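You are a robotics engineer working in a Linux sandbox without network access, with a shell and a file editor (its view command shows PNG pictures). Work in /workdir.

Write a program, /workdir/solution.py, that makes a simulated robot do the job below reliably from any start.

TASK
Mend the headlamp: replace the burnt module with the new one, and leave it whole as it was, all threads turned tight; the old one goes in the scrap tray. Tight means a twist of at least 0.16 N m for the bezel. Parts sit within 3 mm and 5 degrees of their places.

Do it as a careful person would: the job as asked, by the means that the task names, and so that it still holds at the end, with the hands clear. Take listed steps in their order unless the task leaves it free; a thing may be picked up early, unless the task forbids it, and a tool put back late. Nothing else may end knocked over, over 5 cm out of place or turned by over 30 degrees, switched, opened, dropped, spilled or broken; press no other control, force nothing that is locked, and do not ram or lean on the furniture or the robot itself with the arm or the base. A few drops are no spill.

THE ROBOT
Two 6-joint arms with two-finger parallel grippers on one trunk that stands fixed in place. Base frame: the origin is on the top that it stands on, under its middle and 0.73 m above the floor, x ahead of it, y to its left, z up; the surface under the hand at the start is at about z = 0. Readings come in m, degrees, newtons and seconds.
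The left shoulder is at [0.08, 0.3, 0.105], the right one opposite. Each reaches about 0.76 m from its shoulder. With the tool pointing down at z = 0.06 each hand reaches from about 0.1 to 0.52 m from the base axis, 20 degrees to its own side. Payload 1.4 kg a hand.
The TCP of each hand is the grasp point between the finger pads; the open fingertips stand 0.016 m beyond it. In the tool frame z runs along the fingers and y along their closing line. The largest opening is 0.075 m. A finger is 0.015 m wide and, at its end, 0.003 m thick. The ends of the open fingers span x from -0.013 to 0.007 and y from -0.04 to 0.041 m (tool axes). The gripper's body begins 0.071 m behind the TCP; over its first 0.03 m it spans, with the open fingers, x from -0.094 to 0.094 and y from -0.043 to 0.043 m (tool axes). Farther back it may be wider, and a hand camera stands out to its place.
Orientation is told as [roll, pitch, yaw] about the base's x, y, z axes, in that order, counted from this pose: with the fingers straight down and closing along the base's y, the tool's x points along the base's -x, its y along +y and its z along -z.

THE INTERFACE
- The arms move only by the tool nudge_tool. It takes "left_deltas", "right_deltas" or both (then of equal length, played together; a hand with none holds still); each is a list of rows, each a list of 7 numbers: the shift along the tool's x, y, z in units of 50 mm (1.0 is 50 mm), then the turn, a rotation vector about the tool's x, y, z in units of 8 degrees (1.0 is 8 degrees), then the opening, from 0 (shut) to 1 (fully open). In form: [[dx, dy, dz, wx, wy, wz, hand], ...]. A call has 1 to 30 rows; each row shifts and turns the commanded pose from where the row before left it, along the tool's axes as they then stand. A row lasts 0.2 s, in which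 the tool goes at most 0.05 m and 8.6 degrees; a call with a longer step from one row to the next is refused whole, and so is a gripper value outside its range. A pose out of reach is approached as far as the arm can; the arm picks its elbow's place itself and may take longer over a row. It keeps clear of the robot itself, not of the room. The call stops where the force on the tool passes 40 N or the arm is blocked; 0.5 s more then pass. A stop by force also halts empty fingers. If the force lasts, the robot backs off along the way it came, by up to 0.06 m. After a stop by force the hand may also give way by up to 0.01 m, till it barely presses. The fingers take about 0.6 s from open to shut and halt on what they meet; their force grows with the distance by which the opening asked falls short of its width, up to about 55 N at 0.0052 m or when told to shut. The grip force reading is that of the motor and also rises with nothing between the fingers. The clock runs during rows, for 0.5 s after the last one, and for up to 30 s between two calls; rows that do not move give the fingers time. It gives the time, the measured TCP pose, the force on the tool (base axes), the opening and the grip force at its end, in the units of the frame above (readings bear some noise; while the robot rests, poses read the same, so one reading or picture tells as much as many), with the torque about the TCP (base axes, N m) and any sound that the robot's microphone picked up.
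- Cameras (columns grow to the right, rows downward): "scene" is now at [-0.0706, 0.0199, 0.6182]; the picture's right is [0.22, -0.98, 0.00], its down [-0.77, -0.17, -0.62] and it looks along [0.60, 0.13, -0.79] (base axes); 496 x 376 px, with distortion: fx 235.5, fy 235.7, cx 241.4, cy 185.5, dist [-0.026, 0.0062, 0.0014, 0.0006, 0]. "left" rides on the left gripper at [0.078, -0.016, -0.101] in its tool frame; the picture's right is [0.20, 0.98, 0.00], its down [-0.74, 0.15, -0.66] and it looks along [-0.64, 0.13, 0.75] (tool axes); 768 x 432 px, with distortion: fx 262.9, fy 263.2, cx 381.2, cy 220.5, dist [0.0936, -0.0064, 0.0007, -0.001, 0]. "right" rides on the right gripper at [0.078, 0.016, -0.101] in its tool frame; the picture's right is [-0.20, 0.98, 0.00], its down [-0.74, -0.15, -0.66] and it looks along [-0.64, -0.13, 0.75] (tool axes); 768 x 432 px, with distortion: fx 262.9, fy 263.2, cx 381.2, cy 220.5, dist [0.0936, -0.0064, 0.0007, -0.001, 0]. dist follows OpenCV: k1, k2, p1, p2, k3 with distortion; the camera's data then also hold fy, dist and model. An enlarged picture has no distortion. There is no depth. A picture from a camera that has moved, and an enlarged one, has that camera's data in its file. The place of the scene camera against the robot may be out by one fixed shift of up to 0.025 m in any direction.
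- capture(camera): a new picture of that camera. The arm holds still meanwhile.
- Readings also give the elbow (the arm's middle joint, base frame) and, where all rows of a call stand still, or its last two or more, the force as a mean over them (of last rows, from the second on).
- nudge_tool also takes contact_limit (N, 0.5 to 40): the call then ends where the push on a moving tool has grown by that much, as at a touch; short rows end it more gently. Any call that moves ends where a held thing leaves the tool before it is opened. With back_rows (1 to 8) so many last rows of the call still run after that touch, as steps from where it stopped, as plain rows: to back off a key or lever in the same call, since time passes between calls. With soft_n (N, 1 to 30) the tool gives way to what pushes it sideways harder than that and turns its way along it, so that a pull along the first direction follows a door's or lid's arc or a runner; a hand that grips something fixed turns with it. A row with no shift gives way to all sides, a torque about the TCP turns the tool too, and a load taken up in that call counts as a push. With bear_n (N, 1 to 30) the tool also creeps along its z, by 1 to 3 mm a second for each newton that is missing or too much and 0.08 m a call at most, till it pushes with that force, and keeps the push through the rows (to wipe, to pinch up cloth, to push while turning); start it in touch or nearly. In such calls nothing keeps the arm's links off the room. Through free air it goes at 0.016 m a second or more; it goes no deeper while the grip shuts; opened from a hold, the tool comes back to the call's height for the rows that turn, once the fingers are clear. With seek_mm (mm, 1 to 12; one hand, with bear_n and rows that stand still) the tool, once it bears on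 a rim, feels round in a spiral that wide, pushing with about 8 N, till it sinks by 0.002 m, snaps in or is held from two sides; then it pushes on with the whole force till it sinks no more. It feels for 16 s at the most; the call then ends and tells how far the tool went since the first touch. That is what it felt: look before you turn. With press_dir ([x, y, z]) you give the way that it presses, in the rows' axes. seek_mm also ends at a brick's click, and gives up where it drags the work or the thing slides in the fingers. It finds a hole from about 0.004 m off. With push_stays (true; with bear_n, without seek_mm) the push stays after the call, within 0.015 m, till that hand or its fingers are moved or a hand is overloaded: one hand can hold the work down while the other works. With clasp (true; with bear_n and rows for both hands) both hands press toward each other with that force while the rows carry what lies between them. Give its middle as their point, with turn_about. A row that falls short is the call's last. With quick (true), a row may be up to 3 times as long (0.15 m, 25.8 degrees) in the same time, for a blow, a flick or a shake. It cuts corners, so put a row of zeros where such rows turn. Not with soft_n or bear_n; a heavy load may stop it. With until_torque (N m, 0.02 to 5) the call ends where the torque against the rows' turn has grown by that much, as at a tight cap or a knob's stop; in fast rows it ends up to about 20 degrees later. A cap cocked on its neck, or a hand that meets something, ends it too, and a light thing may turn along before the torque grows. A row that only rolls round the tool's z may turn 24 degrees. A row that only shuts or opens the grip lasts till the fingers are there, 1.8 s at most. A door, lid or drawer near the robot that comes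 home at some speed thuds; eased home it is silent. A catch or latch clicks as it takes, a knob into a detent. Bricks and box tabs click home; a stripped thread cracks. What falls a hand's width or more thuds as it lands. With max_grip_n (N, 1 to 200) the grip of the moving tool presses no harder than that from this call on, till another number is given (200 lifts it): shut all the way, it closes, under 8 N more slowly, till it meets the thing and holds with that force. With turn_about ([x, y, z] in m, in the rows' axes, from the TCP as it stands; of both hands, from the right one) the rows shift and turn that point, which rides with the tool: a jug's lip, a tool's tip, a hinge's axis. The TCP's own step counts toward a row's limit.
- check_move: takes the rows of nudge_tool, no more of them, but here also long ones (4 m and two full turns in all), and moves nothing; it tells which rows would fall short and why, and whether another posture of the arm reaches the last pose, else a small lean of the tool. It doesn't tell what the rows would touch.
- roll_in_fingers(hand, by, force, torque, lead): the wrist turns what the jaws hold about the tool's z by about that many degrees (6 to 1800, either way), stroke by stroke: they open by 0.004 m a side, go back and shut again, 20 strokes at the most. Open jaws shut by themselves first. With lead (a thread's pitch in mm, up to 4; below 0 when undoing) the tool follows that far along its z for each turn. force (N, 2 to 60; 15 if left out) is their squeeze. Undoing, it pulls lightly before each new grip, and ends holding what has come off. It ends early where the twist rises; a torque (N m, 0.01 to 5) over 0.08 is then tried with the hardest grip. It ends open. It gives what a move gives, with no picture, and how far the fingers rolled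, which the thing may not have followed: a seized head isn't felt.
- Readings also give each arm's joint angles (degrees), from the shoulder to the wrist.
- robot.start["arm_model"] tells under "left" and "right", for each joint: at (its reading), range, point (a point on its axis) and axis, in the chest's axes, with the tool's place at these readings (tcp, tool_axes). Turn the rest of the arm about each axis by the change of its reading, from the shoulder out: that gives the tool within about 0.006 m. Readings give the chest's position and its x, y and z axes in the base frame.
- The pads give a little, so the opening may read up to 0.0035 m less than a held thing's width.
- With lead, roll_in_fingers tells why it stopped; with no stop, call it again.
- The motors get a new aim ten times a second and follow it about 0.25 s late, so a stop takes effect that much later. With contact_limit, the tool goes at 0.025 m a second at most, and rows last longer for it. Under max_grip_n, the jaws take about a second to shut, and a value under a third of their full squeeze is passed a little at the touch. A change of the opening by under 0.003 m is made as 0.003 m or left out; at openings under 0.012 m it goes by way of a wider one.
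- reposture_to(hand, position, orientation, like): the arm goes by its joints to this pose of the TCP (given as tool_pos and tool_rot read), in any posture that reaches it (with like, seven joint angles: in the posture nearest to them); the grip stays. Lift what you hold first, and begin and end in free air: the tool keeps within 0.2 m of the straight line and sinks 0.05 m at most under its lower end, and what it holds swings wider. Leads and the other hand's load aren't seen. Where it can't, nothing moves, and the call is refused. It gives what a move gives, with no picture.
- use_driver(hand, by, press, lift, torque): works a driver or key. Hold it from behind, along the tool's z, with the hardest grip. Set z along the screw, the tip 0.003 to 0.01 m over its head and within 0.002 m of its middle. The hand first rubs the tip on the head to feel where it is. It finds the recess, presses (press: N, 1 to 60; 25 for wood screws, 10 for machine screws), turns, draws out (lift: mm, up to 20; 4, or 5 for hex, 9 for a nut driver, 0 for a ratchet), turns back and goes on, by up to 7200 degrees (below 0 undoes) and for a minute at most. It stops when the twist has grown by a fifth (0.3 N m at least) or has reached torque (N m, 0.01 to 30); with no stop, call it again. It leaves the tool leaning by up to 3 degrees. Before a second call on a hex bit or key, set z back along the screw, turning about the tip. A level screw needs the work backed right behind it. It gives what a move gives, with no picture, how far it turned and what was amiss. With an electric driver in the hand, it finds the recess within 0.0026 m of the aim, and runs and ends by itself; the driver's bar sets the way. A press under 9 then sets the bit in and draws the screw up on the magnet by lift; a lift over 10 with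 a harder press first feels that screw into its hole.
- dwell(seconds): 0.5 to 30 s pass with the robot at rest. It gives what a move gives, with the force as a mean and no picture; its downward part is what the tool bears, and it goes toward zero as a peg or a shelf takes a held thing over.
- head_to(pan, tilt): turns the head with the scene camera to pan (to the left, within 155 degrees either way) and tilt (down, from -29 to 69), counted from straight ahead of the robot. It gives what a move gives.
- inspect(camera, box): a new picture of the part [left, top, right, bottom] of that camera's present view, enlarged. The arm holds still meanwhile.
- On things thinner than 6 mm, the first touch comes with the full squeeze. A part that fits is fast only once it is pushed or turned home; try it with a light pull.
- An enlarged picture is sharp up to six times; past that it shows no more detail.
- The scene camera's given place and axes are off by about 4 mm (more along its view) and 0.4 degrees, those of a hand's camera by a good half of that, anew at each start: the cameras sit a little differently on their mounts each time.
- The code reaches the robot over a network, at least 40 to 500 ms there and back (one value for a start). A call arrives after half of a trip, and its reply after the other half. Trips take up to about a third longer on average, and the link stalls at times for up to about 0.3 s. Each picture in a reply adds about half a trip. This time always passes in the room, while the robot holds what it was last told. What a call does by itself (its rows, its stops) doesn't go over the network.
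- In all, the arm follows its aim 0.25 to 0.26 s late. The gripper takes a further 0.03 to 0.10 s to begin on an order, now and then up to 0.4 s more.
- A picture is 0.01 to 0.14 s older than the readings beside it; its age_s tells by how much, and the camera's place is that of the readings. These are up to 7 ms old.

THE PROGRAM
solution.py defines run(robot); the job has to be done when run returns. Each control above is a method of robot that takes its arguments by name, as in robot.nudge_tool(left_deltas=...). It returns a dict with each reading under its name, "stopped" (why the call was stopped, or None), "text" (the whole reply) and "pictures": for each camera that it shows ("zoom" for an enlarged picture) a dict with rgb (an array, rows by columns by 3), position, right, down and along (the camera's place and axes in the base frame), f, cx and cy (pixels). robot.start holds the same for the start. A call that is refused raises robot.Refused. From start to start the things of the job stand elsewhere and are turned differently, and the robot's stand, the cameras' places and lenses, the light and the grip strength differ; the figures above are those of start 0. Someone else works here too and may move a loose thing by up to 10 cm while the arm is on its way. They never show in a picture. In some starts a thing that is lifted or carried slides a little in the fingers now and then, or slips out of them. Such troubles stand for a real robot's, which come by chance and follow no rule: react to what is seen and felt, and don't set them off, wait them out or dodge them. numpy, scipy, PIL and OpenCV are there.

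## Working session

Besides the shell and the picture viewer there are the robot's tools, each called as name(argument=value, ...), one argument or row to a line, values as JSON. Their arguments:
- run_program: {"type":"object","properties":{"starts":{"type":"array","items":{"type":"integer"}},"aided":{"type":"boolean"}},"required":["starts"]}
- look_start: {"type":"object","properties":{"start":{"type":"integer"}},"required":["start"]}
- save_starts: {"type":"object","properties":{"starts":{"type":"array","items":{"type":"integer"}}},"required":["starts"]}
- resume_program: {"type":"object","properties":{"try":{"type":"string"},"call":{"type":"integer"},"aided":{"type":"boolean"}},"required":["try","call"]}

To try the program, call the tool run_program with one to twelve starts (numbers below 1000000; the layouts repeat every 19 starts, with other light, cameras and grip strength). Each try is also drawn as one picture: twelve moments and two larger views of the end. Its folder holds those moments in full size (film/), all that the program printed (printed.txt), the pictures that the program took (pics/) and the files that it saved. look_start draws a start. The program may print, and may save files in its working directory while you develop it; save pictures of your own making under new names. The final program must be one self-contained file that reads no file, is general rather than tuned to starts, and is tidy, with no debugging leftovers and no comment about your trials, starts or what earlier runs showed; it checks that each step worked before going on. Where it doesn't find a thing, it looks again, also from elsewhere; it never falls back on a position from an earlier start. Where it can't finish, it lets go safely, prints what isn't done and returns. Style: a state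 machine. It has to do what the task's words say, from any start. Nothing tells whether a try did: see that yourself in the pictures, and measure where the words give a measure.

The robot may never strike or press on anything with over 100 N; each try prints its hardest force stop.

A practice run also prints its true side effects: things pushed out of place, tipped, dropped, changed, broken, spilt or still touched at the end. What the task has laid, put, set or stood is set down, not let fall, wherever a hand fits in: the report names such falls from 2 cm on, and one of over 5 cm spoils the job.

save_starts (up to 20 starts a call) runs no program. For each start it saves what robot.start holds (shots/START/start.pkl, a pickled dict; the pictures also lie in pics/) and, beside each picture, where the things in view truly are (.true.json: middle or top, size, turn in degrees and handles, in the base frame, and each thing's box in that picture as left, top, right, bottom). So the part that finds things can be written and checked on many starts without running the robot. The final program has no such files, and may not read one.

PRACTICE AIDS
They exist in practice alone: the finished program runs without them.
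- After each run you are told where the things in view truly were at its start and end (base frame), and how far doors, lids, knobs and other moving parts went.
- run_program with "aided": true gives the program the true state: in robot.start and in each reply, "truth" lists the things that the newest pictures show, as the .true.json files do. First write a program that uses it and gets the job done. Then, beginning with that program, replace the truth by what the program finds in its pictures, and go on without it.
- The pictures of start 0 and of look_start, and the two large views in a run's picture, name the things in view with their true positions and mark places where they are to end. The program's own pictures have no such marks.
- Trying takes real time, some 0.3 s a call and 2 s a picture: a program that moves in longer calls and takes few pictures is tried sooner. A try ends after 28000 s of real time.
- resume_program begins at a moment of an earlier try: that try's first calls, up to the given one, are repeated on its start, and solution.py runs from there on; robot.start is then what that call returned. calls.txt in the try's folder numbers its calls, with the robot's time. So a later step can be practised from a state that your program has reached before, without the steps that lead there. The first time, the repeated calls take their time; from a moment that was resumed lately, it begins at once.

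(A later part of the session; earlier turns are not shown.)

```bash
cd /workdir && cat src/40_parts.py src/50_arm.py
```

```text
# ---------------------------------------------------------------- the round parts

# How freely a thing may sit: its likely tilt and rise, and the lowest and highest it is sought at.
Play = namedtuple("Play", "tilt rise low high")
FLAT = Play(0.01, 0.001, 0, 0)
STANDING = Play(0.01, 0.002, -0.003, 0.003)
PERCHED = Play(0.08, 0.005, -0.003, 0.01)
HELD = Play(0.08, 0.005, -0.016, 0.006)
LOOSE = Play(0.3, 0.02, 0, 0.04)


class Shape:
    """A round part whose foot is its origin; sizes are given in millimetres.

    A ring is (radius, height, arc, outside): arc says whether all of it shows, its near side, or as much as does
    of a cylinder's end; outside is as in View.edges.
    A wall is (radius, lower height, upper height, outside) and gives the two sides of the outline.
    """

    def __init__(self, name, radius, height, rings, walls=()):
        self.name, self.radius, self.height = name, radius / 1000, height / 1000
        self.rings, self.walls, self.sinks = rings, walls, self.radius < NECK_BORE

    def outline(self, pose, eye, count):
        """Outline seen from the eye, in the part's axes: points, (tangent, outward) pairs and polarity.

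        What is sunk in the lamp's neck is left out.
        """
        x, y, z = (eye - pose[:3, 3]) @ pose[:3, :3]
        limb = np.arccos(min(0.95, self.radius / max(np.hypot(x, y), 1e-6)))
        rows = []
        for radius, height, arc, outside in self.rings:
            half = np.pi if arc == "all" or arc == "end" and 1000 * z / height > 1 else limb
            steps = int(count * 2 * half * np.sqrt(radius / 15))
            rows += [(radius, height, half * ((2 * i + 1) / steps - 1), 0, *outside) for i in range(steps)]
        for radius, low, high, outside in self.walls:
            steps = max(2, int(count * (high - low) / 20))
            rows += [(radius, height, angle, 1, *outside)
                     for height in np.linspace(low, high, steps) for angle in (-limb, limb)]
        if self.sinks and pose[2, 3] > BODY_TOP - 0.008:
            rows = [row for row in rows if pose[2, 3] + row[1] / 1000 > NECK_TOP]
        radius, height, angle, upright, *outside = np.transpose(rows)
        angle += np.arctan2(y, x)
        outward = np.stack([np.cos(angle), np.sin(angle), 0 * angle], 1)
        tangent = np.where(upright[:, None], UP, np.cross(UP, outward))
        points = (radius[:, None] * outward + height[:, None] * UP) / 1000
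        return points, np.stack([tangent, outward], 1), np.transpose(outside)

    def hull(self, pose):
        angles = np.linspace(0, 2 * np.pi, 24)
        return apply(pose, [(self.radius * np.cos(a), self.radius * np.sin(a), z)
                            for a in angles for z in (0, self.height)])

    def support(self, view, pose, shifts):
        """How well the outline lies on the view's edges with the pose shifted in each of these ways."""
        points, ways, outside = self.outline(pose, view.pose[:3, 3], 5)
        points = apply(pose, points)
        normals = view.normals(points, ways @ pose[:3, :3].T)[1]
        return view.support(view.project(points + shifts[:, None]), normals, outside)

    def spot(self, view, pose, reach, play):
        """Tries the part all round the pose; returns up to three distinct poses with their support."""
        shifts = grid((reach, 0.001), (reach, 0.001), ((play.high - play.low) / 2, 0.001))
        shifts[:, 2] += (play.high + play.low) / 2
        support, middles = self.support(view, pose, shifts), view.project(self.hull(pose).mean(0) + shifts)
        floor, best = max(0.4, 0.8 * support.max()), []
        while len(best) < 3 and support.max() > floor:
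            best.append((frame(origin=shifts[support.argmax()]) @ pose, support.max()))
            support[np.linalg.norm(middles - middles[support.argmax()], axis=1) < 3] = 0
        return best

    def tie(self, view, pose, reach):
        """Ties the outline to the edges near it; returns the misses for any pose, and how many points can show."""
        points, ways, outside = self.outline(pose, view.pose[:3, 3], 14)
        pixels, normals = view.normals(apply(pose, points), ways @ pose[:3, :3].T)
        found, clear = view.edges(pixels, normals, reach, outside)
        return (lambda moved: np.sum((view.project(apply(moved, points)) - found) * normals, 1)[clear],
                max(view.shows(pixels).sum(), 0.3 * len(pixels)))

    def fit(self, views, pose, expected, play):
        """Draws the outline from the pose onto the edges; returns the new pose and the share that lies on them."""
        information = spread(play.tilt, play.tilt, 1e-3, 0.05, 0.05, play.rise)
        start = np.linalg.inv(expected) @ pose
        values, scale = np.r_[turn_vector(start[:3, :3]), start[:3, 3]], views[0].pixels_per_metre(pose[:3, 3]) / 1000
        for reach in np.maximum(2, scale * np.array([1.4, 1.1, 0.8, 0.5, 0.3])):
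            ties, shown = zip(*(self.tie(view, expected @ nudge_frame(values), reach) for view in views))
            values, _, miss = robust_fit(lambda x: np.hstack([tie(expected @ nudge_frame(x)) for tie in ties]),
                                         values, np.zeros(6), information, reach / 2.5)
        return expected @ nudge_frame(values), np.sum(np.abs(miss) < reach / 2) / sum(shown)

    def refine(self, wide, close, spots, expected, play):
        """The best fit in the close view, from spots in the wide one; of like fits, that nearest the expected."""
        def merit(fit):
            return fit[1] - 10 * np.linalg.norm(fit[0][:3, 3] - expected[:3, 3])

        best = max((self.fit([close], self.fit([wide], pose, expected, play)[0], expected, play)
                    for pose, _ in spots), key=merit, default=(None, 0))
        if spots and best[1] < 0.8:
            step = 0.0018 * unit(at_height(close.pose[:3, 3] - best[0][:3, 3], 0))
            best = max(best, *(self.fit([close], frame(origin=k * step) @ best[0], expected, play) for k in (-1, 1)),
                       key=merit)
        return best


class Part(Shape):
    """A shape that gets handled.

    A face is (radius, height, tones against the board's). The pads take the part at the height pads
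    above its foot with the force squeeze. In the whole lamp its foot is seat above that of its base.
    """

    def __init__(self, *sizes, faces, pads, squeeze, base, seat, **outline):
        super().__init__(*sizes, **outline)
        self.pads, self.squeeze, self.base, self.seat = pads / 1000, squeeze, base, seat / 1000
        angles = np.linspace(0, 2 * np.pi, 6, endpoint=False)
        self.face_points = np.array([(r * np.cos(a), r * np.sin(a), z) for r, z, _ in faces for a in angles]) / 1000
        self.face_tones = np.repeat([tones for _, _, tones in faces], len(angles), 0)

    def unlikeness(self, view, feet, axes=np.eye(3)):
        """How far the colours are from those of the part with its foot at each of these places, from 0 to 1."""
        pixels = view.project(feet[:, None] + self.face_points @ axes.T)
        miss = np.sum(((view.sample(view.tones, pixels) - view.board_tones - self.face_tones) / TONE_DOUBT) ** 2, -1)
        return np.where(view.shows(pixels), miss / (miss + 3), 1).mean(1)

    def likely_feet(self, view, feet):
        """Those of the feet at which the colours best suit the part."""
        unlikeness, best = self.unlikeness(view, feet), []
        while len(best) < 4 and unlikeness.min() < 0.6:
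            best.append(feet[unlikeness.argmin()])
            unlikeness[np.linalg.norm(feet - best[-1], axis=1) < self.radius] = 1
        return best


class Toppled(Part):
    """A part that does not stand level on its foot, seen as a plain cylinder of the given tones round its middle."""

    def __init__(self, part, tones):
        radius, half = 1000 * part.radius, 500 * part.height
        super().__init__("toppled " + part.name, radius, 2 * half,
                         rings=[(radius, -half, "end", ANY), (radius, half, "end", ANY)],
                         walls=[(radius, 1 - half, half - 1, ANY)],
                         faces=[(radius / 2, radius, tones)], pads=0, squeeze=0, base=None, seat=0)
        self.part, self.sinks = part, False

    def middle(self, tilt):
        """Height of the middle when the part touches down with its axis so many degrees from the vertical."""
        return self.radius * np.sin(np.radians(tilt)) + self.height / 2 * abs(np.cos(np.radians(tilt)))

    def locate(self, views, foot):
        """The pose on or over the foot that best suits all the views, and the share of its outline on edges."""
        shifts = grid((0.016, 0.002), (0.016, 0.002), (LOOSE.high / 2, 0.002)) + LOOSE.high / 2 * UP
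        trials = []
        for tilt, headings in ((0, 1), (18, 6), (36, 10), (54, 14), (72, 18), (90, 19)):
            for heading in np.linspace(0, 2 * np.pi, headings, endpoint=False):
                pose = frame(turn(heading * UP) @ turn([0, np.radians(tilt), 0]), foot + self.middle(tilt) * UP)
                merit = np.mean([self.support(view, pose, shifts) for view in views], 0) - 2 * shifts[:, 2]
                trials.append((merit.max(), frame(origin=shifts[merit.argmax()]) @ pose))
        trials.sort(key=lambda trial: -trial[0])
        return max((self.fit(views, pose, pose, LOOSE) for _, pose in trials[:8]), key=lambda fit: fit[1])

    def heads_up(self, views, pose):
        """Whether the upper end of the part has the rings of its top."""
        pose = pose @ frame(origin=-self.height / 2 * UP)
        return self.part.fit(views, pose, pose, STANDING)[1] > 0.58

    def top_way(self, views, pose):
        """Which way the top of the part on its side points: the end that shows best is the top or like the wall."""
        view, axes = max(itertools.product(views, (pose[:3, :3], pose[:3, :3] @ FINGERS_DOWN)),
                         key=lambda pair: (pair[0].pose - pose)[:3, 3] @ pair[1][:, 2])
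        end = pose[None, :3, 3] + self.height / 2 * axes[:, 2]
        as_top = self.part.unlikeness(view, end - self.height * axes[:, 2], axes)
        as_wall = self.unlikeness(view, end - self.radius * axes[:, 2], axes)
        return axes[:, 2] * np.sign(as_wall - as_top)


NECK = Shape("neck", 19, 7, [(19.0, 0, "near", REDDER), (17.7, 6.9, "near", ANY), (13.6, 6.95, "all", BRIGHTER)])
NECK_SIDE = Shape("neck's side", 19, 7, NECK.rings[:2])
REFLECTOR_FOOT = Shape("reflector's foot", 17.7, 23, [(17.65, 0, "near", ANY)])
OLD_MODULE = Part("burnt module", 12.2, 18,
                  rings=[(12.1, 16.35, "all", ANY), (9.65, 17.4, "all", ANY), (12.1, 0, "near", ANY)],
                  walls=[(12.1, 2, 15, ANY)],
                  faces=[(6, 17.4, (-0.85, 0.27, 0.05)), (11, 17, (-0.75, 0.17, -0.04))],
                  pads=14.5, squeeze=15, base=NECK, seat=0)
NEW_MODULE = Part("new module", 12.2, 18,
                  rings=[(12.1, 16.35, "all", ANY), (9.7, 17.4, "all", REDDER), (12.1, 0, "near", ANY)],
                  walls=[(12.15, 2, 15, ANY)],
                  faces=[(1, 19, (0.35, 0.19, 0.5)), (6.5, 17.4, (0.55, 0.11, -0.04))],
                  pads=14.5, squeeze=15, base=NECK, seat=0)
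OPTICS = Part("reflector and lens", 17.7, 32.3,
              rings=[(17.65, 32.3, "all", DARKER), (17.75, 23.4, "near", ANY), (17.65, 0, "near", ANY)],
              walls=[(17.7, 2, 22, ANY)],
              faces=[(5, 32, (0.35, 0.01, -0.09)), (14, 32, (0.3, 0.02, -0.09))],
              pads=9, squeeze=15, base=NECK, seat=12)
REFLECTOR = Part("reflector", 17.7, 23.2,
                 rings=[(17.7, 23.2, "all", ANY), (15.15, 23.2, "all", ANY)],
                 faces=[(16.5, 23.2, (-0.35, 0.13, -0.04)), (11, 23.2, (-0.45, 0.09, -0.09))],
                 pads=9, squeeze=15, base=NECK, seat=12)
LENS = Part("lens", 17.7, 15.6,
            rings=[(17.65, 15.6, "all", DARKER), (17.7, 6.6, "near", DARKER)],
            faces=[(5, 15.6, (0.35, 0.01, -0.09)), (14, 15.6, (0.3, 0.02, -0.09))],
            pads=12, squeeze=15, base=REFLECTOR, seat=17)
BEZEL = Part("bezel", 23.6, 48.8,
             rings=[(23.6, 0, "near", ANY), (14.65, 48.8, "all", ANY), (22.25, 48.6, "all", ANY)],
             walls=[(23.65, 3, 40, ANY)],
             faces=[(8, 48.8, (-1.5, 0.1, -0.04)), (18.5, 48.8, (-0.9, 0.08, -0.12))],
             pads=18, squeeze=22, base=NECK, seat=5)
TOPPLED = {part: Toppled(part, tones) for part, tones in (
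    (OLD_MODULE, (-1.0, 0.15, -0.05)), (NEW_MODULE, (-0.2, 0.6, 0.33)), (OPTICS, (-0.3, 0.14, -0.04)),
    (REFLECTOR, (-0.3, 0.14, -0.04)), (LENS, (0.3, 0.02, -0.09)), (BEZEL, (-1.1, 0.08, -0.1)))}


def find_patch(view, redness, yellowness, z):
    """Middle and sides of the largest patch on or near the board whose colour lies in the given ranges, or None."""
    _, red, yellow = np.moveaxis(view.tones - view.board_tones, -1, 0)
    mask = (redness[0] < red) & (red < redness[1]) & (yellowness[0] < yellow) & (yellow < yellowness[1])
    mask = cv2.morphologyEx(mask.astype(np.uint8), cv2.MORPH_OPEN, np.ones((3, 3)))
    if len(rows) < 40:
        return None
    points = view.on_plane(view.rays(np.c_[columns, rows].astype(float)), z)[:, :2]
    points = points[np.all(np.abs(points) < BOARD_HALF + [0.04, 0.12], 1)]
    if len(points) < 40:
        return None
    points = points[np.linalg.norm(points - np.median(points, 0), axis=1) < 0.08]
    if len(points) < 40:
        return None
    middle, sides, _ = cv2.minAreaRect(points.astype(np.float32))
    return np.array(middle), np.sort(sides)


def find_lamp(view):
    """Foot of the lamp's neck, roughly, or None."""
    patch = find_patch(view, (0.62, 1.1), (0.2, 1.0), BODY_TOP - 0.005)
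    return at_height(patch[0], BODY_TOP) if patch and 0.03 < patch[1][0] and patch[1][1] < 0.1 else None


def find_tray(view):
    """Middle of the scrap tray's floor, or None unless all of it is seen."""
    patch = find_patch(view, (0.9, 3.0), (-0.3, 0.2), TRAY_FLOOR + 0.007)
    return at_height(patch[0], TRAY_FLOOR) if patch and np.abs(patch[1] - TRAY_SIDES - 0.008).max() < 0.02 else None


def stays_behind(lamp, before, after):
    """Whether the lamp's orange body kept its place in the world, not in the picture, while the hand rose."""
    points = lamp + grid((0.04, 0.001), (0.04, 0.001), (0, 1)) - 0.003 * UP
    points = points[before.shows(before.project(points)) & after.shows(after.project(points))]

    def orange(view, projector):
        return np.clip(view.sample(view.tones, projector.project(points))[:, 1] - before.board_tones[1], 0.35, 0.6)

    first = orange(before, before)
    return np.abs(orange(after, after) - first).sum() < np.abs(orange(after, before) - first).sum()


# ---------------------------------------------------------------- the arms

class Trouble(Exception):
    """A step did not turn out as it should."""


def hold_for(pads, lean):
    """Tool pose in the axes of an upright part that the pads take so high over its foot."""
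    return frame(turn([0, -np.radians(lean), 0]) @ FINGERS_DOWN, pads * UP) @ frame(origin=-PADS)


class Arm:
    """One arm with its gripper and camera.

    It is steered by the foot of an upright part that it holds or is about to take: hold is the tool's pose
    in that part's axes, and spin (degrees) turns the hand clockwise from the line out of the shoulder.
    """

    FRICTION = np.radians([0.2, 0.7, 0.55, 0.4, 0.25, 0.35])
    SHAKE = np.outer([2.2, -1.9, 1.6, -1.4, 1.25, -1.1, 1.0, -0.9, 0.8, -0.7, 0], FRICTION * [1, 1, -1, 1, 1, 1])

    def __init__(self, robot, side, base):
        self.robot, self.side = robot, side
        self.chain = Chain(robot.start, side)
        self.calibration = Calibration(self.chain, base)
        self.shoulder = apply(base, self.chain.points[0])
        self.outward = base[:3, 1] * (1 if side == "left" else -1)
        self.ahead = base[:3, 0]
        self.read(robot.start)
        self.command = self.goal = self.angles
        self.opening, self.part = 1.0, None
        self.hold, self.spin = frame(FINGERS_DOWN), 0
        view = View(robot.start["pictures"][side])
        self.told_mount = np.linalg.inv(self.chain.forward(self.angles)) @ view.told
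        self.mount = find_mount(view, side, self.told_mount)

    def read(self, reply):
        reading = {key[len(self.side) + 1:]: value for key, value in reply.items() if key.startswith(self.side + "_")}
        axes = Rotation.from_euler("xyz", reading["tool_rot"], degrees=True).as_matrix() @ FINGERS_DOWN
        rough = np.radians(reading["joint angles"])[self.chain.joints]
        self.angles = self.chain.inverse(frame(axes, reading["tool_pos"]), rough)
        self.width, self.twist = reading["gripper_width"], reading["ft_torque"][2]

    @property
    def tool(self):
        return self.calibration.tool(self.angles)

    @property
    def held(self):
        """Pose of the part that the hand holds or aims at."""
        return self.tool @ np.linalg.inv(self.hold)

    @property
    def tips(self):
        """Height of the fingertips over that part's foot."""
        return apply(self.hold, PADS + 0.004 * UP)[2]

    def bearing(self, point):
        return np.arctan2(point[1] - self.shoulder[1], point[0] - self.shoulder[0])

    def stand(self, point, spin):
        return frame(turn((self.bearing(point) - np.radians(spin)) * UP), point)

    def margin(self, point, spin, hold):
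        """Degrees left to the nearest joint limit in that pose; below zero, by how much the tool must lean."""
        goal = self.stand(point, spin) @ hold
        seed = np.r_[self.bearing(point), self.chain.home[1:5], -np.radians(spin)]
        seed[[0, 5]] *= self.chain.axes[[0, 5], 2]
        angles, (low, high) = self.calibration.angles(goal, seed), self.calibration.bounds()
        room = np.minimum(angles - low, high - angles) * [1, 1, 0.4, 1, 1, 1]
        lean = turn_vector(goal[:3, :3].T @ self.calibration.tool(angles)[:3, :3])
        return np.degrees(room.min() - np.linalg.norm(lean))

    def send(self, rows, **options):
        try:
            reply = self.robot.nudge_tool(**{self.side + "_deltas": rows}, **options)
        except self.robot.Refused as refusal:
            raise Trouble(f"a move was refused ({refusal})")
        self.read(reply)
        if reply["stopped"]:
            self.command = self.goal = self.angles
            raise Trouble(f"the {self.side} arm stopped ({reply['stopped']})")

    def play(self, commands):
        """Commands the joint angles one after the other, a row each."""
        low, high = self.calibration.bounds()
        rows, angles = [], self.command
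        for target in np.clip(commands, low - 0.007, high + 0.007):
            whole = np.linalg.inv(self.chain.forward(angles)) @ self.chain.forward(target)
            pieces = 1 + int(max(np.linalg.norm(whole[:3, 3]) / 0.047,
                                 np.degrees(np.linalg.norm(turn_vector(whole[:3, :3]))) / 8.3))
            poses = [self.chain.forward(between) for between in np.linspace(angles, target, pieces + 1)]
            for before, after in zip(poses, poses[1:]):
                step = np.linalg.inv(before) @ after
                rows.append(np.r_[step[:3, 3] / 0.05, np.degrees(turn_vector(step[:3, :3])) / 8, self.opening].tolist())
            angles = target
        for first in range(0, len(rows), 30):
            self.send(rows[first:first + 30])
        self.command = angles
        if self.part and not self.holds(self.part):
            raise Trouble(f"the {self.part.name} left the fingers")

    def follow(self, poses):
        """Moves the tool through the poses, leading each joint by its friction."""
        path = [self.goal]
        for pose in poses:
            path.append(self.calibration.angles(pose, path[-1]))
        self.play(path[1:] + self.FRICTION * np.clip(np.diff(path, axis=0) / np.radians(0.08), -1, 1))
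        self.goal = path[-1]

    def move(self, point, spin=None, step=0.025, swing=6.5):
        """Takes the part's foot straight to the point, by at most step metres and swing degrees a row."""
        self.spin = self.spin if spin is None else spin
        start = self.calibration.tool(self.goal) @ np.linalg.inv(self.hold)
        origin = start[:3, 3]
        first_spin = (np.degrees(self.bearing(origin) - np.arctan2(start[1, 0], start[0, 0])) + 180) % 360 - 180
        tilt = turn_vector(self.stand(origin, first_spin)[:3, :3].T @ start[:3, :3])
        rows = 1 + int(max(np.linalg.norm(point - origin) / step, abs(self.spin - first_spin) / swing,
                           np.degrees(np.linalg.norm(tilt)) / swing))
        self.follow([self.stand(origin + (point - origin) * t, first_spin + (self.spin - first_spin) * t)
                     @ frame(turn(tilt * (1 - t))) @ self.hold for t in np.arange(1, rows + 1) / rows])

    def shake(self, point):
        """Comes to rest on the point with a fading shake, which frees the joints from their friction."""
        goal = self.calibration.angles(self.stand(point, self.spin) @ self.hold, self.goal)
        self.play(goal + self.SHAKE)
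        self.goal = goal

    def settle(self, point):
        """Comes to rest on a point in free air; what it misses by shows how far the command has crept."""
        self.shake(point)
        self.command = self.command + 0.4 * (self.angles - self.command)

    def rise(self, z, step=0.012):
        if self.held[2, 3] < z - 0.002:
            self.move(at_height(self.held[:3, 3], z), step=step)

    def holds(self, part):
        return abs(self.width - 2 * part.radius + 0.0013) < 0.002

    def open(self, width=OPEN_WIDTH):
        self.opening, self.part = min(1.0, width / OPEN_WIDTH), None
        self.send([[0, 0, 0, 0, 0, 0, self.opening]])

    def close(self, part, squeeze=None):
        width, self.opening = self.width, 0.0
        self.send([[0, 0, 0, 0, 0, 0, 0.0]], max_grip_n=squeeze or part.squeeze)
        if not self.holds(part):
            self.open(width)
            raise Trouble(f"the fingers did not close on the {part.name}")
        self.part = part

    def placed(self, picture):
        """The view of a picture from this hand's camera, with the fingers marked."""
        view, tool = View(picture), self.tool
        view.pose = tool @ self.mount
        for corners in finger_corners(self.side, self.width):
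            view.hide(apply(tool, [*corners[2:], [0.008, corners[2, 1], -0.05]]), 0.0005)
        return view

    def look(self):
        """A wide view, from which the arm also learns where it truly is."""
        picture = self.robot.capture(camera=self.side)["pictures"][self.side]
        bare = View(picture)
        if self.mount is None:
            self.mount = find_mount(bare, self.side, self.told_mount)
            if self.mount is None:
                raise Trouble(f"the {self.side} fingers cannot be made out")
        self.sure = self.calibration.learn(bare, self.angles, self.mount)
        return self.placed(picture)

    def close_up(self, wide, points):
        box = wide.box_round(points)
        return self.placed(self.robot.inspect(camera=self.side, box=box)["pictures"]["zoom"])

    def measure(self, wide, *sought):
        """Poses of shapes, each given with its expected pose, how far aside it may be and its play; None if unseen.

        Earlier shapes may cover later ones. Those that stand at a known height refine the calibration.
        """
        tool, close, poses = self.tool, None, []
        for shape, expected, reach, play in sought:
            spots = shape.spot(wide, expected, reach, play)
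            if spots and close is None:
                hulls = [other.hull(pose) for other, pose, *_ in sought[1:]]
                close = self.close_up(wide, np.vstack([shape.hull(spots[0][0]), *hulls]))
            pose, share = shape.refine(wide, close, spots, expected, play)
            poses.append(np.linalg.inv(tool) @ pose if share > 0.58 else None)
            if share > 0.75 and play is STANDING and expected[2, 3] in (0, BOARD_TOP, BODY_TOP):
                doubt = 0.025 * np.sum(wide.local(pose[:3, 3]) ** 2)
                self.calibration.learn_height(self.angles, poses[-1][:3, 3], expected[2, 3], doubt)
            for view in filter(None, (wide, close)):
                view.hide(shape.hull(expected if poses[-1] is None else pose), 0.0005)
        return [None if pose is None else self.tool @ pose for pose in poses]
```

```bash
cd /workdir && sed -n 1,360p src/60_job.py
```

```text
# ---------------------------------------------------------------- the job

class Step(Enum):
    SURVEY = "find the things"
    RIGHT = "stand up what has toppled"
    UNSCREW = "unscrew the bezel"
    PARK_BEZEL = "take off the bezel"
    JOIN_OPTICS = "put the lens back on the reflector"
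    PARK_OPTICS = "take off the reflector and lens"
    SCRAP_OLD = "put the burnt module in the scrap tray"
    FIT_NEW = "put in the new module"
    FIT_OPTICS = "put back the reflector and lens"
    FIT_BEZEL = "put back the bezel"
    TIGHTEN = "screw the bezel tight"
    WITHDRAW = "draw the hands clear"
    DONE = "finish"
    RECOVER = "free the hands"


# Points just off the gripper's underside and the sloping backs of its fingers, in tool axes.
HAND = np.vstack([grid((0.094, 0.0235), (0.075, 0.025), (0, 1)) - 0.066 * UP,
                  *(np.linspace([-0.015, 0.03 * y, 0.008], [-0.09, 0.06 * y, -0.062], 5) for y in (-1, 0, 1))])
STROKE = 100
SPINS = (0, -30, 30, -60, 60, -90, 90, -STROKE, STROKE)
BACK_TURN = 30
THREAD = 1150
PITCH = 0.0015
BEZEL_HOME = 0.0433
LOOSE_GRIP = 5
TUMBLE = 33
TRIES = 4
SETBACKS = 8


def tilt_of(pose):
    return float(np.degrees(np.arccos(np.clip(pose[2, 2], -1, 1))))


class Job:
    """The state machine, with all that is known of the things.

    feet tells where the lamp's neck is and where each part is that is not being carried, toppled which of
    them do not stand upright, tops which way their tops were last turned, vacated where a part was last
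    lifted from, misled where a part was sought in vain, and wound by how many degrees the bezel may still be
    screwed on.
    """

    def __init__(self, robot):
        self.robot = robot
        self.arms = []
        self.scene = self.first_overview = self.tray = self.vacated = None
        self.feet, self.toppled, self.tops, self.misled, self.wound = {}, set(), {}, [], THREAD
        self.step, self.done = Step.SURVEY, set()
        self.setbacks, self.tried = Counter(), Counter()

    # -- what is where

    @property
    def lamp(self):
        return self.feet[NECK]

    def seat_of(self, part):
        return self.feet[part.base] + part.seat * UP

    def over_seat(self, part, point):
        return part.base in self.feet and distance(point, self.feet[part.base]) < 0.012

    def mounted(self, part):
        return part in self.feet and self.over_seat(part, self.feet[part])

    def in_tray(self, points):
        return np.linalg.norm((points - self.tray)[..., :2], axis=-1) < TRAY_SIDES.mean() / 2

    def ground(self, points):
        """The points moved down or up onto the board, the bench beside it or the tray's floor."""
        on_board = np.all(np.abs(points[..., :2]) < BOARD_HALF + 0.005, -1)
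        heights = np.where(self.in_tray(points), TRAY_FLOOR, BOARD_TOP * on_board)
        return np.concatenate([points[..., :2], heights[..., None]], -1)

    def places(self, *taken):
        """Where a part may have come to rest, short of the leaflet and outside of the given circles."""
        places = self.ground(grid((BOARD_HALF[0] + 0.1, 0.002), (BOARD_HALF[1] + 0.1, 0.002), (0, 1)))
        for middle, radius in [*taken, *((place, 0.02) for place in self.misled)]:
            places = places[np.linalg.norm((places - middle)[:, :2], axis=1) > radius]
        return places[places[:, 0] < BOARD_HALF[0] + 0.02]

    def skyline(self):
        """Height at which things pass over all that stands on the board."""
        tops = [foot[2] + part.height for part, foot in self.feet.items()]
        return 0.008 + max(tops, default=BEZEL_HOME + BEZEL.height)

    def obstacles(self, part):
        """All things but the part as posts, each a top and a radius: other parts, the tray, the cradle, the strap."""
        posts = [(foot + other.height * UP, other.radius) for other, foot in self.feet.items() if other is not part]
        posts += [(at_height(self.tray, TRAY_RIM), 0.057), (self.lamp, 0.05)]
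        return posts + [(at_height(self.lamp + [0, y, 0], STRAP_TOP), 0.02) for y in np.arange(-5, 6) * 0.03]

    # -- seeing

    def overview(self):
        """An enlarged view of the board from the scene camera."""
        box = self.scene.box_round(grid(*[(half + 0.05, 2 * half + 0.1) for half in BOARD_HALF], (0, 1)))
        view = View(self.robot.inspect(camera="scene", box=box)["pictures"]["zoom"])
        view.pose = self.scene.pose
        return view

    def views(self):
        """Views of the board from above and then from nearby."""
        for arm in self.arms:
            self.rest(arm)
        yield self.overview()
        for arm in self.arms:
            for spin in (0, 60, -60):
                yield self.look_over_board(arm, spin)

    def all_but(self, part, view):
        """The view with all known things but the part marked as covered."""
        for other, foot in self.feet.items():
            if other is not part:
                view.hide(other.hull(frame(origin=foot)), 0.001)
        return view

    def find(self, view, part):
        """Notes where the part stands free, of like matches nearest to its last place; False if it is not seen."""
        places = self.places(*((foot, 0.04 if other is NECK else other.radius + part.radius / 2)
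                               for other, foot in self.feet.items() if other is not part))
        matches = []
        for place in part.likely_feet(view, places):
            for pose, support in part.spot(view, frame(origin=place), 0.005, FLAT):
                foot = self.ground(pose[:3, 3])
                if support > 0.55 and part.unlikeness(view, foot[None]) < 0.6:
                    matches.append((support - 0.5 * distance(foot, self.feet.get(part, foot)), foot))
        if matches:
            self.feet[part] = max(matches, key=lambda match: match[0])[1]
        return bool(matches)

    def find_toppled(self, part):
        """Takes the part to lie where something has turned up since the survey, rather near its last place."""
        view, places = self.all_but(part, next(self.views())), self.places()
        view.hide(BEZEL.hull(frame(origin=self.lamp)), 0.003)
        novelty = view.novelty(self.first_overview, places + part.radius * UP, part.radius)
        if part not in self.feet or novelty.max() < 0.1:
            raise Trouble(f"the {part.name} is nowhere to be seen")
        self.feet[part] = places[np.argmax(novelty - 0.5 * np.linalg.norm(places - self.feet[part], axis=1))]
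        self.toppled.add(part)

    def search(self, arm, part):
        """Finds a part that is not where it was, first from where the hand is."""
        self.toppled.discard(part)
        if part is OPTICS:
            self.check_joined(arm)
        if not any(self.find(view, part) for view in itertools.chain([arm.look()], self.views())):
            self.find_toppled(part)
            raise Trouble(f"the {part.name} has toppled")

    def study(self, part):
        """Pose of a toppled part with z toward its top. From one side alone, its postures can look alike."""
        foot, shape, views = self.feet[part], TOPPLED[part], []
        arm = self.use(self.nearer(foot))
        for spin in (-90, -30, 30, 90):
            self.travel(arm, foot + 0.075 * UP, spin, hold_for(part.radius, 0))
            views.append(self.all_but(part, arm.look()))
        pose, share = shape.locate(views, foot)
        if part is OPTICS and TOPPLED[REFLECTOR].locate(views, foot)[1] > max(0.5, share + 0.1):
            self.split(REFLECTOR, foot, self.lamp)
        if share < 0.5:
            self.misled.append(foot)
            self.search(arm, part)
            raise Trouble(f"the {part.name} does not lie where it seemed to")
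        self.feet[part] = self.ground(pose[:3, 3])
        if tilt_of(pose) < 60:
            reverse = part in self.tops or not shape.heads_up(views, pose)
        else:
            reverse = pose[:3, 2] @ self.tops.get(part, shape.top_way(views, pose)) < 0
        return pose @ frame(FINGERS_DOWN) if reverse else pose

    def sight(self, arm, part, reach):
        """Foot of a part that stands near where it was last seen, or None. A bare neck shows where to look."""
        foot, mounted = self.feet[part], self.mounted(part)
        guesses = [(foot, reach, STANDING), (foot, reach, PERCHED)][:1 + mounted]
        if mounted and part.base is NECK and part is not BEZEL:
            neck, = arm.measure(arm.look(), (NECK_SIDE, frame(origin=self.lamp), max(reach, 0.008), STANDING))
            if neck is not None:
                self.feet[NECK] = at_height(neck[:3, 3], BODY_TOP)
                guesses[0] = (self.seat_of(part), 0.002, STANDING)
        for guess, reach, play in guesses:
            pose, = arm.measure(arm.look(), (part, frame(origin=guess), reach, play))
            if pose is not None:
                self.feet[part] = pose[:3, 3] if mounted else at_height(pose[:3, 3], foot[2])
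                return pose[:3, 3]
        return None

    def regard(self, arm, *more):
        """Notes how the part sits in the fingers, and measures more shapes in the same view."""
        pose, *poses = arm.measure(arm.look(), (arm.part, arm.held, 0.005, HELD), *more)
        if pose is None:
            raise Trouble(f"the {arm.part.name} has shifted in the fingers")
        arm.hold = np.linalg.inv(pose) @ arm.tool
        return poses

    def check_reflector(self, arm):
        """The fingers close on the reflector and the lens alike, so they cannot feel the reflector's loss."""
        if arm.part is OPTICS:
            close = arm.close_up(arm.look(), OPTICS.hull(arm.held))
            if REFLECTOR_FOOT.fit([close], arm.held, arm.held, FLAT)[1] < 0.55:
                raise Trouble("the reflector is not seen under the lens")

    def split(self, half, foot, guess):
        """Notes that only one half of the optics is at the foot, and guesses where the other is."""
        del self.feet[OPTICS]
        self.toppled.discard(OPTICS)
        self.misled.clear()
        self.feet.update({LENS: guess, REFLECTOR: guess, half: foot})
        raise Trouble("the lens has come off the reflector")

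    def check_joined(self, arm):
        """Looks whether the reflector or the lens stands alone where the two were thought to be."""
        foot = self.feet[OPTICS]
        for half, guess in ((REFLECTOR, self.ground(foot)), (LENS, self.vacated)):
            pose, = arm.measure(arm.look(), (half, frame(origin=foot), 0.018, STANDING))
            if pose is not None:
                self.split(half, at_height(pose[:3, 3], foot[2]), guess)

    def seek_tray(self, arm):
        """Looks for the tray from the hand, from the head and from farther back."""
        def views():
            yield arm.look()
            yield self.overview()
            self.travel(arm, self.lamp + 0.1 * unit(at_height(arm.shoulder - self.lamp, 0)) + 0.08 * UP, 0)
            yield arm.look()
            yield self.overview()

        for tray in map(find_tray, views()):
            if tray is not None:
                return tray
        raise Trouble("the tray is not seen")

    # -- moving

    def nearer(self, point):
        return min(self.arms, key=lambda arm: distance(arm.shoulder, point))

    def clear_height(self, arm):
        """Height of the foot at which the fingertips, and a part between them, pass over everything."""
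        lowest = min(0, arm.tips) if arm.part else arm.tips
        return self.skyline() + 0.005 - lowest

    def travel(self, arm, point, spin, hold=None):
        arm.rise(self.clear_height(arm))
        if hold is not None:
            arm.hold = hold
        arm.move(at_height(point, max(point[2], self.clear_height(arm))), spin)

    def rest(self, arm):
        point = at_height(arm.shoulder + 0.24 * arm.ahead + 0.09 * arm.outward, 0.15)
        if distance(arm.tool[:3, 3], point) > 0.03:
            self.travel(arm, point, 0, frame(FINGERS_DOWN))

    def use(self, arm):
        for other in self.arms:
            if other is not arm:
                self.rest(other)
        return arm

    def look_over_board(self, arm, spin):
        way = unit(at_height(-arm.shoulder, 0))
        self.travel(self.use(arm), at_height(arm.shoulder + 0.26 * way, 0.17), spin, frame(FINGERS_DOWN))
        return arm.look()

    # -- planning

    def crowding(self, part, pose, hold):
        """How far the open fingers and the back of the hand would stand into other things."""
        fingers = apply(pose, [[0, y * (part.radius + 0.022), 0] for y in (-1, 1)])
        points = np.vstack([fingers, apply(pose @ hold, HAND)])
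        depths = [np.minimum(radius - np.linalg.norm((points - top)[:, :2], axis=1), top[2] - points[:, 2])
                  for top, radius in self.obstacles(part) if distance(top, pose[:3, 3]) > radius]
        return sum(depth.max(initial=0) for depth in depths)

    def best_spin(self, arm, part, foot, hold, spins=SPINS):
        """Merit and spin for handling the part at that place; a spin that has failed counts less."""
        on_lamp = distance(foot, self.lamp) < 0.012
        high = at_height(foot, max(self.skyline(), foot[2] + part.height + 0.008))
        back = BACK_TURN if on_lamp and part is BEZEL else 0

        def merit(spin):
            reach = min(6, arm.margin(foot, spin, hold), arm.margin(high, spin - back, hold))
            crowding = 0 if on_lamp else self.crowding(part, arm.stand(foot, spin), hold)
            return reach - abs(spin) / 100 - 200 * crowding - self.tried[arm, spin]

        return max((merit(spin), spin) for spin in spins)

    def plan(self, part, goal):
        """The arm, its hold and its spin that best bring the part to the goal."""
        options = []
        for arm in self.arms:
            for lean in (0, 10, 18, 25):
                hold = hold_for(part.pads, lean)
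                (here, spin), (there, _) = (self.best_spin(arm, part, foot, hold) for foot in (self.feet[part], goal))
                way = 3 * distance(arm.shoulder, goal) + distance(arm.tool[:3, 3], self.lamp)
                options.append((min(here, there) + 0.2 * max(here, there) - lean / 15 - way, arm, hold, spin))
        merit, *choice = max(options, key=lambda option: option[0])
        if merit < -8:
            raise Trouble(f"the {part.name} is out of reach")
        return choice

    def plan_tumble(self, part, pose):
        """The arm, its spin, and its leans before and after, with which it best turns a toppled part's top upward."""
        foot, tilt, options = self.feet[part], tilt_of(pose), []
        for arm, way, lean in itertools.product(self.arms, (1, -1), (TUMBLE, TUMBLE / 2, 0)):
            across = (np.degrees(arm.bearing(foot) - np.arctan2(way * pose[1, 2], way * pose[0, 2]))) % 360 - 180
            hold, swing = hold_for(pose[2, 3] - foot[2], way * lean), min(tilt, lean + TUMBLE)
            merit, spin = self.best_spin(arm, part, foot, hold, [across] if 10 < tilt < 170 else SPINS)
            merit += swing / 12 - lean / 60 - 3 * distance(arm.shoulder, foot)
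            options.append((merit, arm, spin, way * lean, way * (lean - swing)))
        return max(options, key=lambda option: option[0])[1:]

    def free_spots(self, part, arm, *shunned):
        """Places on the board, first the roomy ones between the lamp and the arm's shoulder."""
        circles = self.obstacles(part) + [(place, 0.025) for place in shunned]

        def merit(spot):
            room = min(distance(spot, place) - radius for place, radius in circles) - part.radius
            return 10 * min(room, 0.035) - abs(distance(spot, arm.shoulder) - 0.27) - distance(spot, self.lamp)

        spots = grid((BOARD_HALF[0] - 0.0365, 0.0155), (BOARD_HALF[1] - 0.0405, 0.02), (0, 1))
        return sorted(self.ground(spots), key=merit, reverse=True)

    # -- taking

    def hover(self, arm, part, hold, spin):
        """Brings the open fingers over the part; False if it has turned up elsewhere."""
        self.travel(self.use(arm), self.feet[part], spin, hold)
        arm.open(2 * part.radius + 0.028)
        if self.sight(arm, part, 0.018) is not None:
            return True
        self.tried[arm, spin] += 1
        self.search(arm, part)
        return False

    def approach(self, part, goal):
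        """Returns the arm that can bring the part to the goal, with its open fingers over the part."""
        for _ in range(TRIES):
            arm, hold, spin = self.plan(part, goal)
            if self.hover(arm, part, hold, spin):
                return arm
        if not self.mounted(part):
            self.toppled.add(part)
        raise Trouble(f"the {part.name} does not stand as it seemed to")

    def reach_round(self, arm, part):
        arm.move(at_height(self.feet[part], arm.held[2, 3]))
        arm.move(self.feet[part], step=0.008)

    def close_on(self, arm, part, squeeze=None):
        """Centres the open fingers on the part, which is nearly between them, and shuts them."""
        for _ in range(3):
            arm.settle(self.feet[part])
            foot = self.sight(arm, part, 0.004)
            if foot is None:
```

```bash
cd /workdir && sed -n 360,700p src/60_job.py
```

```text
            if foot is None:
                self.tried[arm, arm.spin] += 1
                raise Trouble(f"the {part.name} is not between the fingers")
            if np.linalg.norm(arm.held[:3, 3] - foot) < 0.0018:
                break
        arm.close(part, squeeze)

    def twist_off(self, arm):
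        """Draws the bezel off the neck with a short turn back, and sees that the lamp stays behind.

        It looks at each stage, since a bezel that slides in the fingers drops back into the thread.
        """
        foot, spin, views = arm.held[:3, 3], arm.spin - BACK_TURN, []
        for rise in (0.004, 0.01, 0.017, 0.024, 0.031):
            arm.move(foot + rise * UP, spin, step=0.002, swing=4)
            views.append(arm.look())
            views[-1].hide(BEZEL.hull(arm.held), 0.002)
            if len(views) > 1 and not stays_behind(self.lamp, *views[-2:]):
                arm.move(foot, step=0.002)
                self.feet[BEZEL], self.wound = foot, 4 * STROKE
                raise Trouble("the lamp comes up with the bezel")

    def lift(self, arm):
        foot = arm.held[:3, 3]
        if arm.part is BEZEL and self.over_seat(BEZEL, foot) and foot[2] < NECK_TOP + 0.003:
            self.twist_off(arm)
        arm.rise(self.clear_height(arm), step=0.008)

    def pick_up(self, part, goal):
        """Lifts the part clear with the arm that can bring it to the goal, and returns that arm."""
        arm = self.approach(part, goal)
        self.reach_round(arm, part)
        self.close_on(arm, part)
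        self.vacated = self.feet.pop(part)
        for _ in range(TRIES):
            self.lift(arm)
            self.regard(arm)
            self.check_reflector(arm)
            if arm.held[2, 3] > self.skyline():
                return arm
        raise Trouble(f"the {part.name} does not come up")

    # -- putting

    def carry(self, arm, foot):
        self.travel(arm, foot, self.best_spin(arm, arm.part, foot, arm.hold)[1])

    def let_go(self, arm, foot):
        """Opens the fingers and draws back; returns where the part is then seen to stand, or None."""
        part = arm.part
        self.feet[part] = foot
        arm.open(2 * part.radius + 0.016)
        arm.rise(self.clear_height(arm))
        return self.sight(arm, part, 0.008)

    def set_down(self, arm, foot):
        part = arm.part
        arm.move(foot + 0.014 * UP, step=0.012)
        self.regard(arm)
        self.check_reflector(arm)
        arm.move(foot + 0.006 * UP)
        arm.move(foot - 0.0015 * UP, step=0.002)
        if self.let_go(arm, foot) is None:
            self.search(arm, part)

    def stand_aside(self, arm):
        """Stands the part on the board however low it hangs: on landing it slides up in a loosened grip."""
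        part, hold = arm.part, arm.hold
        foot = self.free_spots(part, arm, self.vacated)[0]
        self.lift(arm)
        arm.hold = frame(origin=(part.height - arm.tips) * UP) @ hold
        self.carry(arm, foot)
        arm.move(foot + 0.005 * UP, step=0.012)
        arm.hold = hold
        arm.close(part, LOOSE_GRIP)
        arm.move(foot + (0.003 - arm.tips) * UP, step=0.003)
        if self.let_go(arm, foot) is None:
            self.search(arm, part)

    def park(self, part):
        arm = self.pick_up(part, self.free_spots(part, self.nearer(self.lamp))[0])
        foot = self.free_spots(part, arm)[0]
        self.carry(arm, foot)
        self.set_down(arm, foot)

    def line_up(self, arm, hover, slack):
        """Holds the part so high right over its seat."""
        part = arm.part
        for _ in range(5):
            arm.settle(self.seat_of(part) + hover * UP)
            foot = self.feet[part.base]
            pose, = self.regard(arm, (NECK_SIDE if part is BEZEL else part.base, frame(origin=foot), 0.005, STANDING))
            if pose is not None:
                self.feet[part.base] = at_height(pose[:3, 3], foot[2])
            if distance(arm.held[:3, 3], self.seat_of(part)) < slack and tilt_of(arm.held) < 1.2:
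                return

    def seated(self, arm, proud):
        self.regard(arm)
        return arm.held[2, 3] < self.seat_of(arm.part)[2] + proud

    def fit(self, part, hover, slack, proud):
        """Brings the part over its seat and lowers it from the hover height.

        It may be off the middle by slack beforehand, and over its seat by proud afterwards.
        """
        arm = self.pick_up(part, self.seat_of(part))
        for _ in range(TRIES):
            self.carry(arm, self.seat_of(part))
            arm.move(self.seat_of(part) + hover * UP, step=0.005)
            self.line_up(arm, hover, slack)
            self.check_reflector(arm)
            pressed = self.seat_of(part) - 0.002 * UP
            arm.move(pressed, step=0.003)
            if self.seated(arm, proud):
                break
            arm.shake(pressed)
            if self.seated(arm, proud):
                break
            self.tried[arm, arm.spin] += 1
            self.lift(arm)
        else:
            raise Trouble(f"the {part.name} does not go onto its seat")
        foot = self.let_go(arm, self.seat_of(part))
        if foot is None or foot[2] > self.seat_of(part)[2] + proud + 0.0003:
            raise Trouble(f"the {part.name} does not sit right")

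    # -- screwing

    def begin_strokes(self, spin):
        """Puts the open fingers of the better placed arm round the bezel on the lamp."""
        arm = min(self.arms, key=lambda arm: distance(arm.shoulder, self.lamp)
                  + 0.02 * distance(arm.tool[:3, 3], self.lamp))
        if not self.hover(arm, BEZEL, hold_for(BEZEL.pads, 0), spin):
            self.done.discard(Step.FIT_BEZEL)
            raise Trouble("the bezel is not on the lamp")
        self.reach_round(arm, BEZEL)
        return arm

    def wind_on(self, arm, twists):
        """One stroke of screwing, in ever finer steps as the twist grows; True if it ends on the bezel's stop."""
        foot, load, loaded = self.feet[BEZEL], 0, 0
        while arm.spin < STROKE:
            angle = 2 if load > 0.15 else 6 if load > 0.07 else 20
            arm.move(foot - PITCH * (arm.spin + angle + STROKE) / 360 * UP, min(STROKE, arm.spin + angle))
            twists.append(arm.twist)
            load = arm.twist - np.median(twists[:20])
            loaded += angle * (load > 0.15)
            if load > 0.28 or loaded > 36:
                return True
        return False

    # -- the steps

    def survey(self):
        if not self.arms:
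            self.scene = View(self.robot.start["pictures"]["scene"])
            base = find_board(self.scene)
            for pan in (0, 20, -20):
                if base is None:
                    self.robot.head_to(pan=pan, tilt=50)
                    self.scene = View(self.robot.capture(camera="scene")["pictures"]["scene"])
                    base = find_board(self.scene)
            if base is None:
                raise Trouble("the board is not seen")
            self.arms = [Arm(self.robot, side, base) for side in ("left", "right")]
        self.first_overview = next(self.views())
        for view in itertools.chain([self.scene], self.views()):
            lamp, self.tray = find_lamp(view), find_tray(view)
            if lamp is not None and self.tray is not None:
                break
        else:
            raise Trouble("the lamp or the tray is not seen")
        self.feet = {NECK: lamp, BEZEL: at_height(lamp, BEZEL_HOME)}
        for arm in sorted(self.arms, key=lambda arm: -distance(arm.shoulder, lamp)):
            for spin in (-50, 50, 0):
                self.look_over_board(arm, spin)
            if not arm.sure:
                raise Trouble(f"the {arm.side} hand does not see the board")
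            if self.sight(arm, BEZEL, 0.02) is None:
                raise Trouble("the bezel is not seen")
        self.feet[NECK] = at_height(self.feet[BEZEL], BODY_TOP)
        self.feet.update({part: self.seat_of(part) for part in (OLD_MODULE, OPTICS)})
        self.search(arm, NEW_MODULE)

    def right(self):
        """Turns a toppled part on by up to a quarter and sets it down where there is room for the next."""
        part = next(iter(self.toppled))
        pose = self.study(part)
        if part is OLD_MODULE and self.in_tray(self.feet[part]):
            return self.toppled.remove(part)
        arm, spin, before, after = self.plan_tumble(part, pose)
        pads = pose[2, 3] - self.feet[part][2]
        self.travel(self.use(arm), self.feet[part], spin, hold_for(pads, before))
        arm.open(2 * part.radius + 0.028)
        self.reach_round(arm, part)
        arm.look()
        arm.settle(self.feet[part])
        arm.close(part)
        top = pose[:3, 2] @ arm.tool[:3, :3]
        self.vacated = self.feet.pop(part)
        self.toppled.remove(part)
        self.lift(arm)
        hold = hold_for(pads, after)
        (_, spin), spot = max(((self.best_spin(arm, part, spot, hold, (70, -70)), spot)
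                               for spot in self.free_spots(part, arm)[:60]), key=lambda option: option[0])
        self.travel(arm, spot, spin)
        self.travel(arm, spot, spin, hold)
        foot = spot + (TOPPLED[part].middle(tilt_of(pose) - abs(after - before)) - pads) * UP
        arm.move(foot + 0.01 * UP, step=0.012)
        arm.move(foot - 0.001 * UP, step=0.002)
        self.feet[part], self.tops[part] = spot, arm.tool[:3, :3] @ top
        arm.open(2 * part.radius + 0.016)
        self.travel(arm, spot, spin, hold_for(pads, 0))
        if self.sight(arm, part, 0.018) is None:
            self.search(arm, part)

    def unscrew(self):
        arm = self.begin_strokes(STROKE)
        while self.wound > 0:
            arm.move(self.feet[BEZEL], STROKE)
            self.close_on(arm, BEZEL, 30)
            arm.move(self.feet[BEZEL], -STROKE)
            self.wound -= 2 * STROKE
            arm.open()

    def park_bezel(self):
        self.park(BEZEL)

    def join_optics(self):
        self.approach(REFLECTOR, self.feet[REFLECTOR])
        self.fit(LENS, hover=0.014, slack=0.0012, proud=0.002)
        del self.feet[LENS]
        self.feet[OPTICS] = self.feet.pop(REFLECTOR)

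    def park_optics(self):
        self.park(OPTICS)

    def scrap_old(self):
        arm = self.pick_up(OLD_MODULE, self.tray)
        for _ in range(TRIES):
            self.carry(arm, self.tray)
            self.tray = self.seek_tray(arm)
            if distance(arm.held[:3, 3], self.tray) < 0.008:
                return self.set_down(arm, self.tray)
        raise Trouble("the hand does not get over the tray")

    def fit_new(self):
        self.fit(NEW_MODULE, hover=0.015, slack=0.0015, proud=0.0025)

    def fit_optics(self):
        self.fit(OPTICS, hover=0.015, slack=0.0012, proud=0.0025)

    def fit_bezel(self):
        self.fit(BEZEL, hover=0.045, slack=0.001, proud=0.0012)

    def tighten(self):
        arm, twists = self.begin_strokes(-STROKE), []
        self.wound = THREAD
        for _ in range(9):
            arm.move(self.feet[BEZEL], -STROKE)
            self.close_on(arm, BEZEL)
            stiff = self.wind_on(arm, twists)
            arm.open()
            if stiff:
                foot = self.sight(arm, BEZEL, 0.004)
                if foot is not None and foot[2] < BEZEL_HOME + 0.0015:
                    return
                break
        self.done.discard(Step.FIT_BEZEL)
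        raise Trouble("the bezel does not screw home")

    def withdraw(self):
        for arm in self.arms:
            self.rest(arm)

    def recover(self):
        """Stands aside what a hand still carries; what has slipped out is first sought under the hand."""
        for arm in self.arms:
            part, below = arm.part, arm.held[:3, 3]
            if part and part not in self.feet and arm.holds(part):
                self.stand_aside(arm)
                continue
            if part and part not in self.feet:
                self.feet[part] = self.seat_of(part) if self.over_seat(part, below) else self.ground(below)
            if part:
                arm.open(2 * part.radius + 0.016)
            arm.rise(self.clear_height(arm))

    # -- the order of the steps

    def steps_left(self):
        """Taking apart is due while the parts are in the way; the other steps until they are done."""
        due = {Step.RIGHT: bool(self.toppled),
               Step.UNSCREW: self.mounted(BEZEL) and self.wound > 0 and Step.FIT_BEZEL not in self.done,
               Step.PARK_BEZEL: self.mounted(BEZEL) and self.mounted(OLD_MODULE),
               Step.JOIN_OPTICS: REFLECTOR in self.feet,
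               Step.PARK_OPTICS: self.mounted(OPTICS) and self.mounted(OLD_MODULE),
               Step.SCRAP_OLD: OLD_MODULE not in self.feet or not self.in_tray(self.feet[OLD_MODULE]),
               Step.RECOVER: False}
        return [step for step in Step if due.get(step, step not in self.done)]

    def run(self):
        while self.step is not Step.DONE:
            try:
                getattr(self, self.step.name.lower())()
                self.done.add(self.step)
                if self.step is not Step.RECOVER:
                    self.tried.clear()
                    self.misled.clear()
                if self.step is self.steps_left()[0]:
                    raise Trouble("it has not come about")
                self.step = self.steps_left()[0]
            except Trouble as trouble:
                print(f"Trying to {self.step.value}: {trouble}.")
                self.setbacks[self.step] += 1
                if self.setbacks[self.step] > SETBACKS:
                    return self.give_up()
                self.step = Step.RECOVER
        print("The headlamp is mended and the burnt module is in the scrap tray.")

    def give_up(self):
        with suppress(Trouble):
            self.recover()
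        for arm in self.arms:
            with suppress(Trouble):
                arm.open()
                self.rest(arm)
        print("Not done: " + "; ".join(step.value for step in self.steps_left()[:-1]) + ".")


def run(robot):
    Job(robot).run()
```

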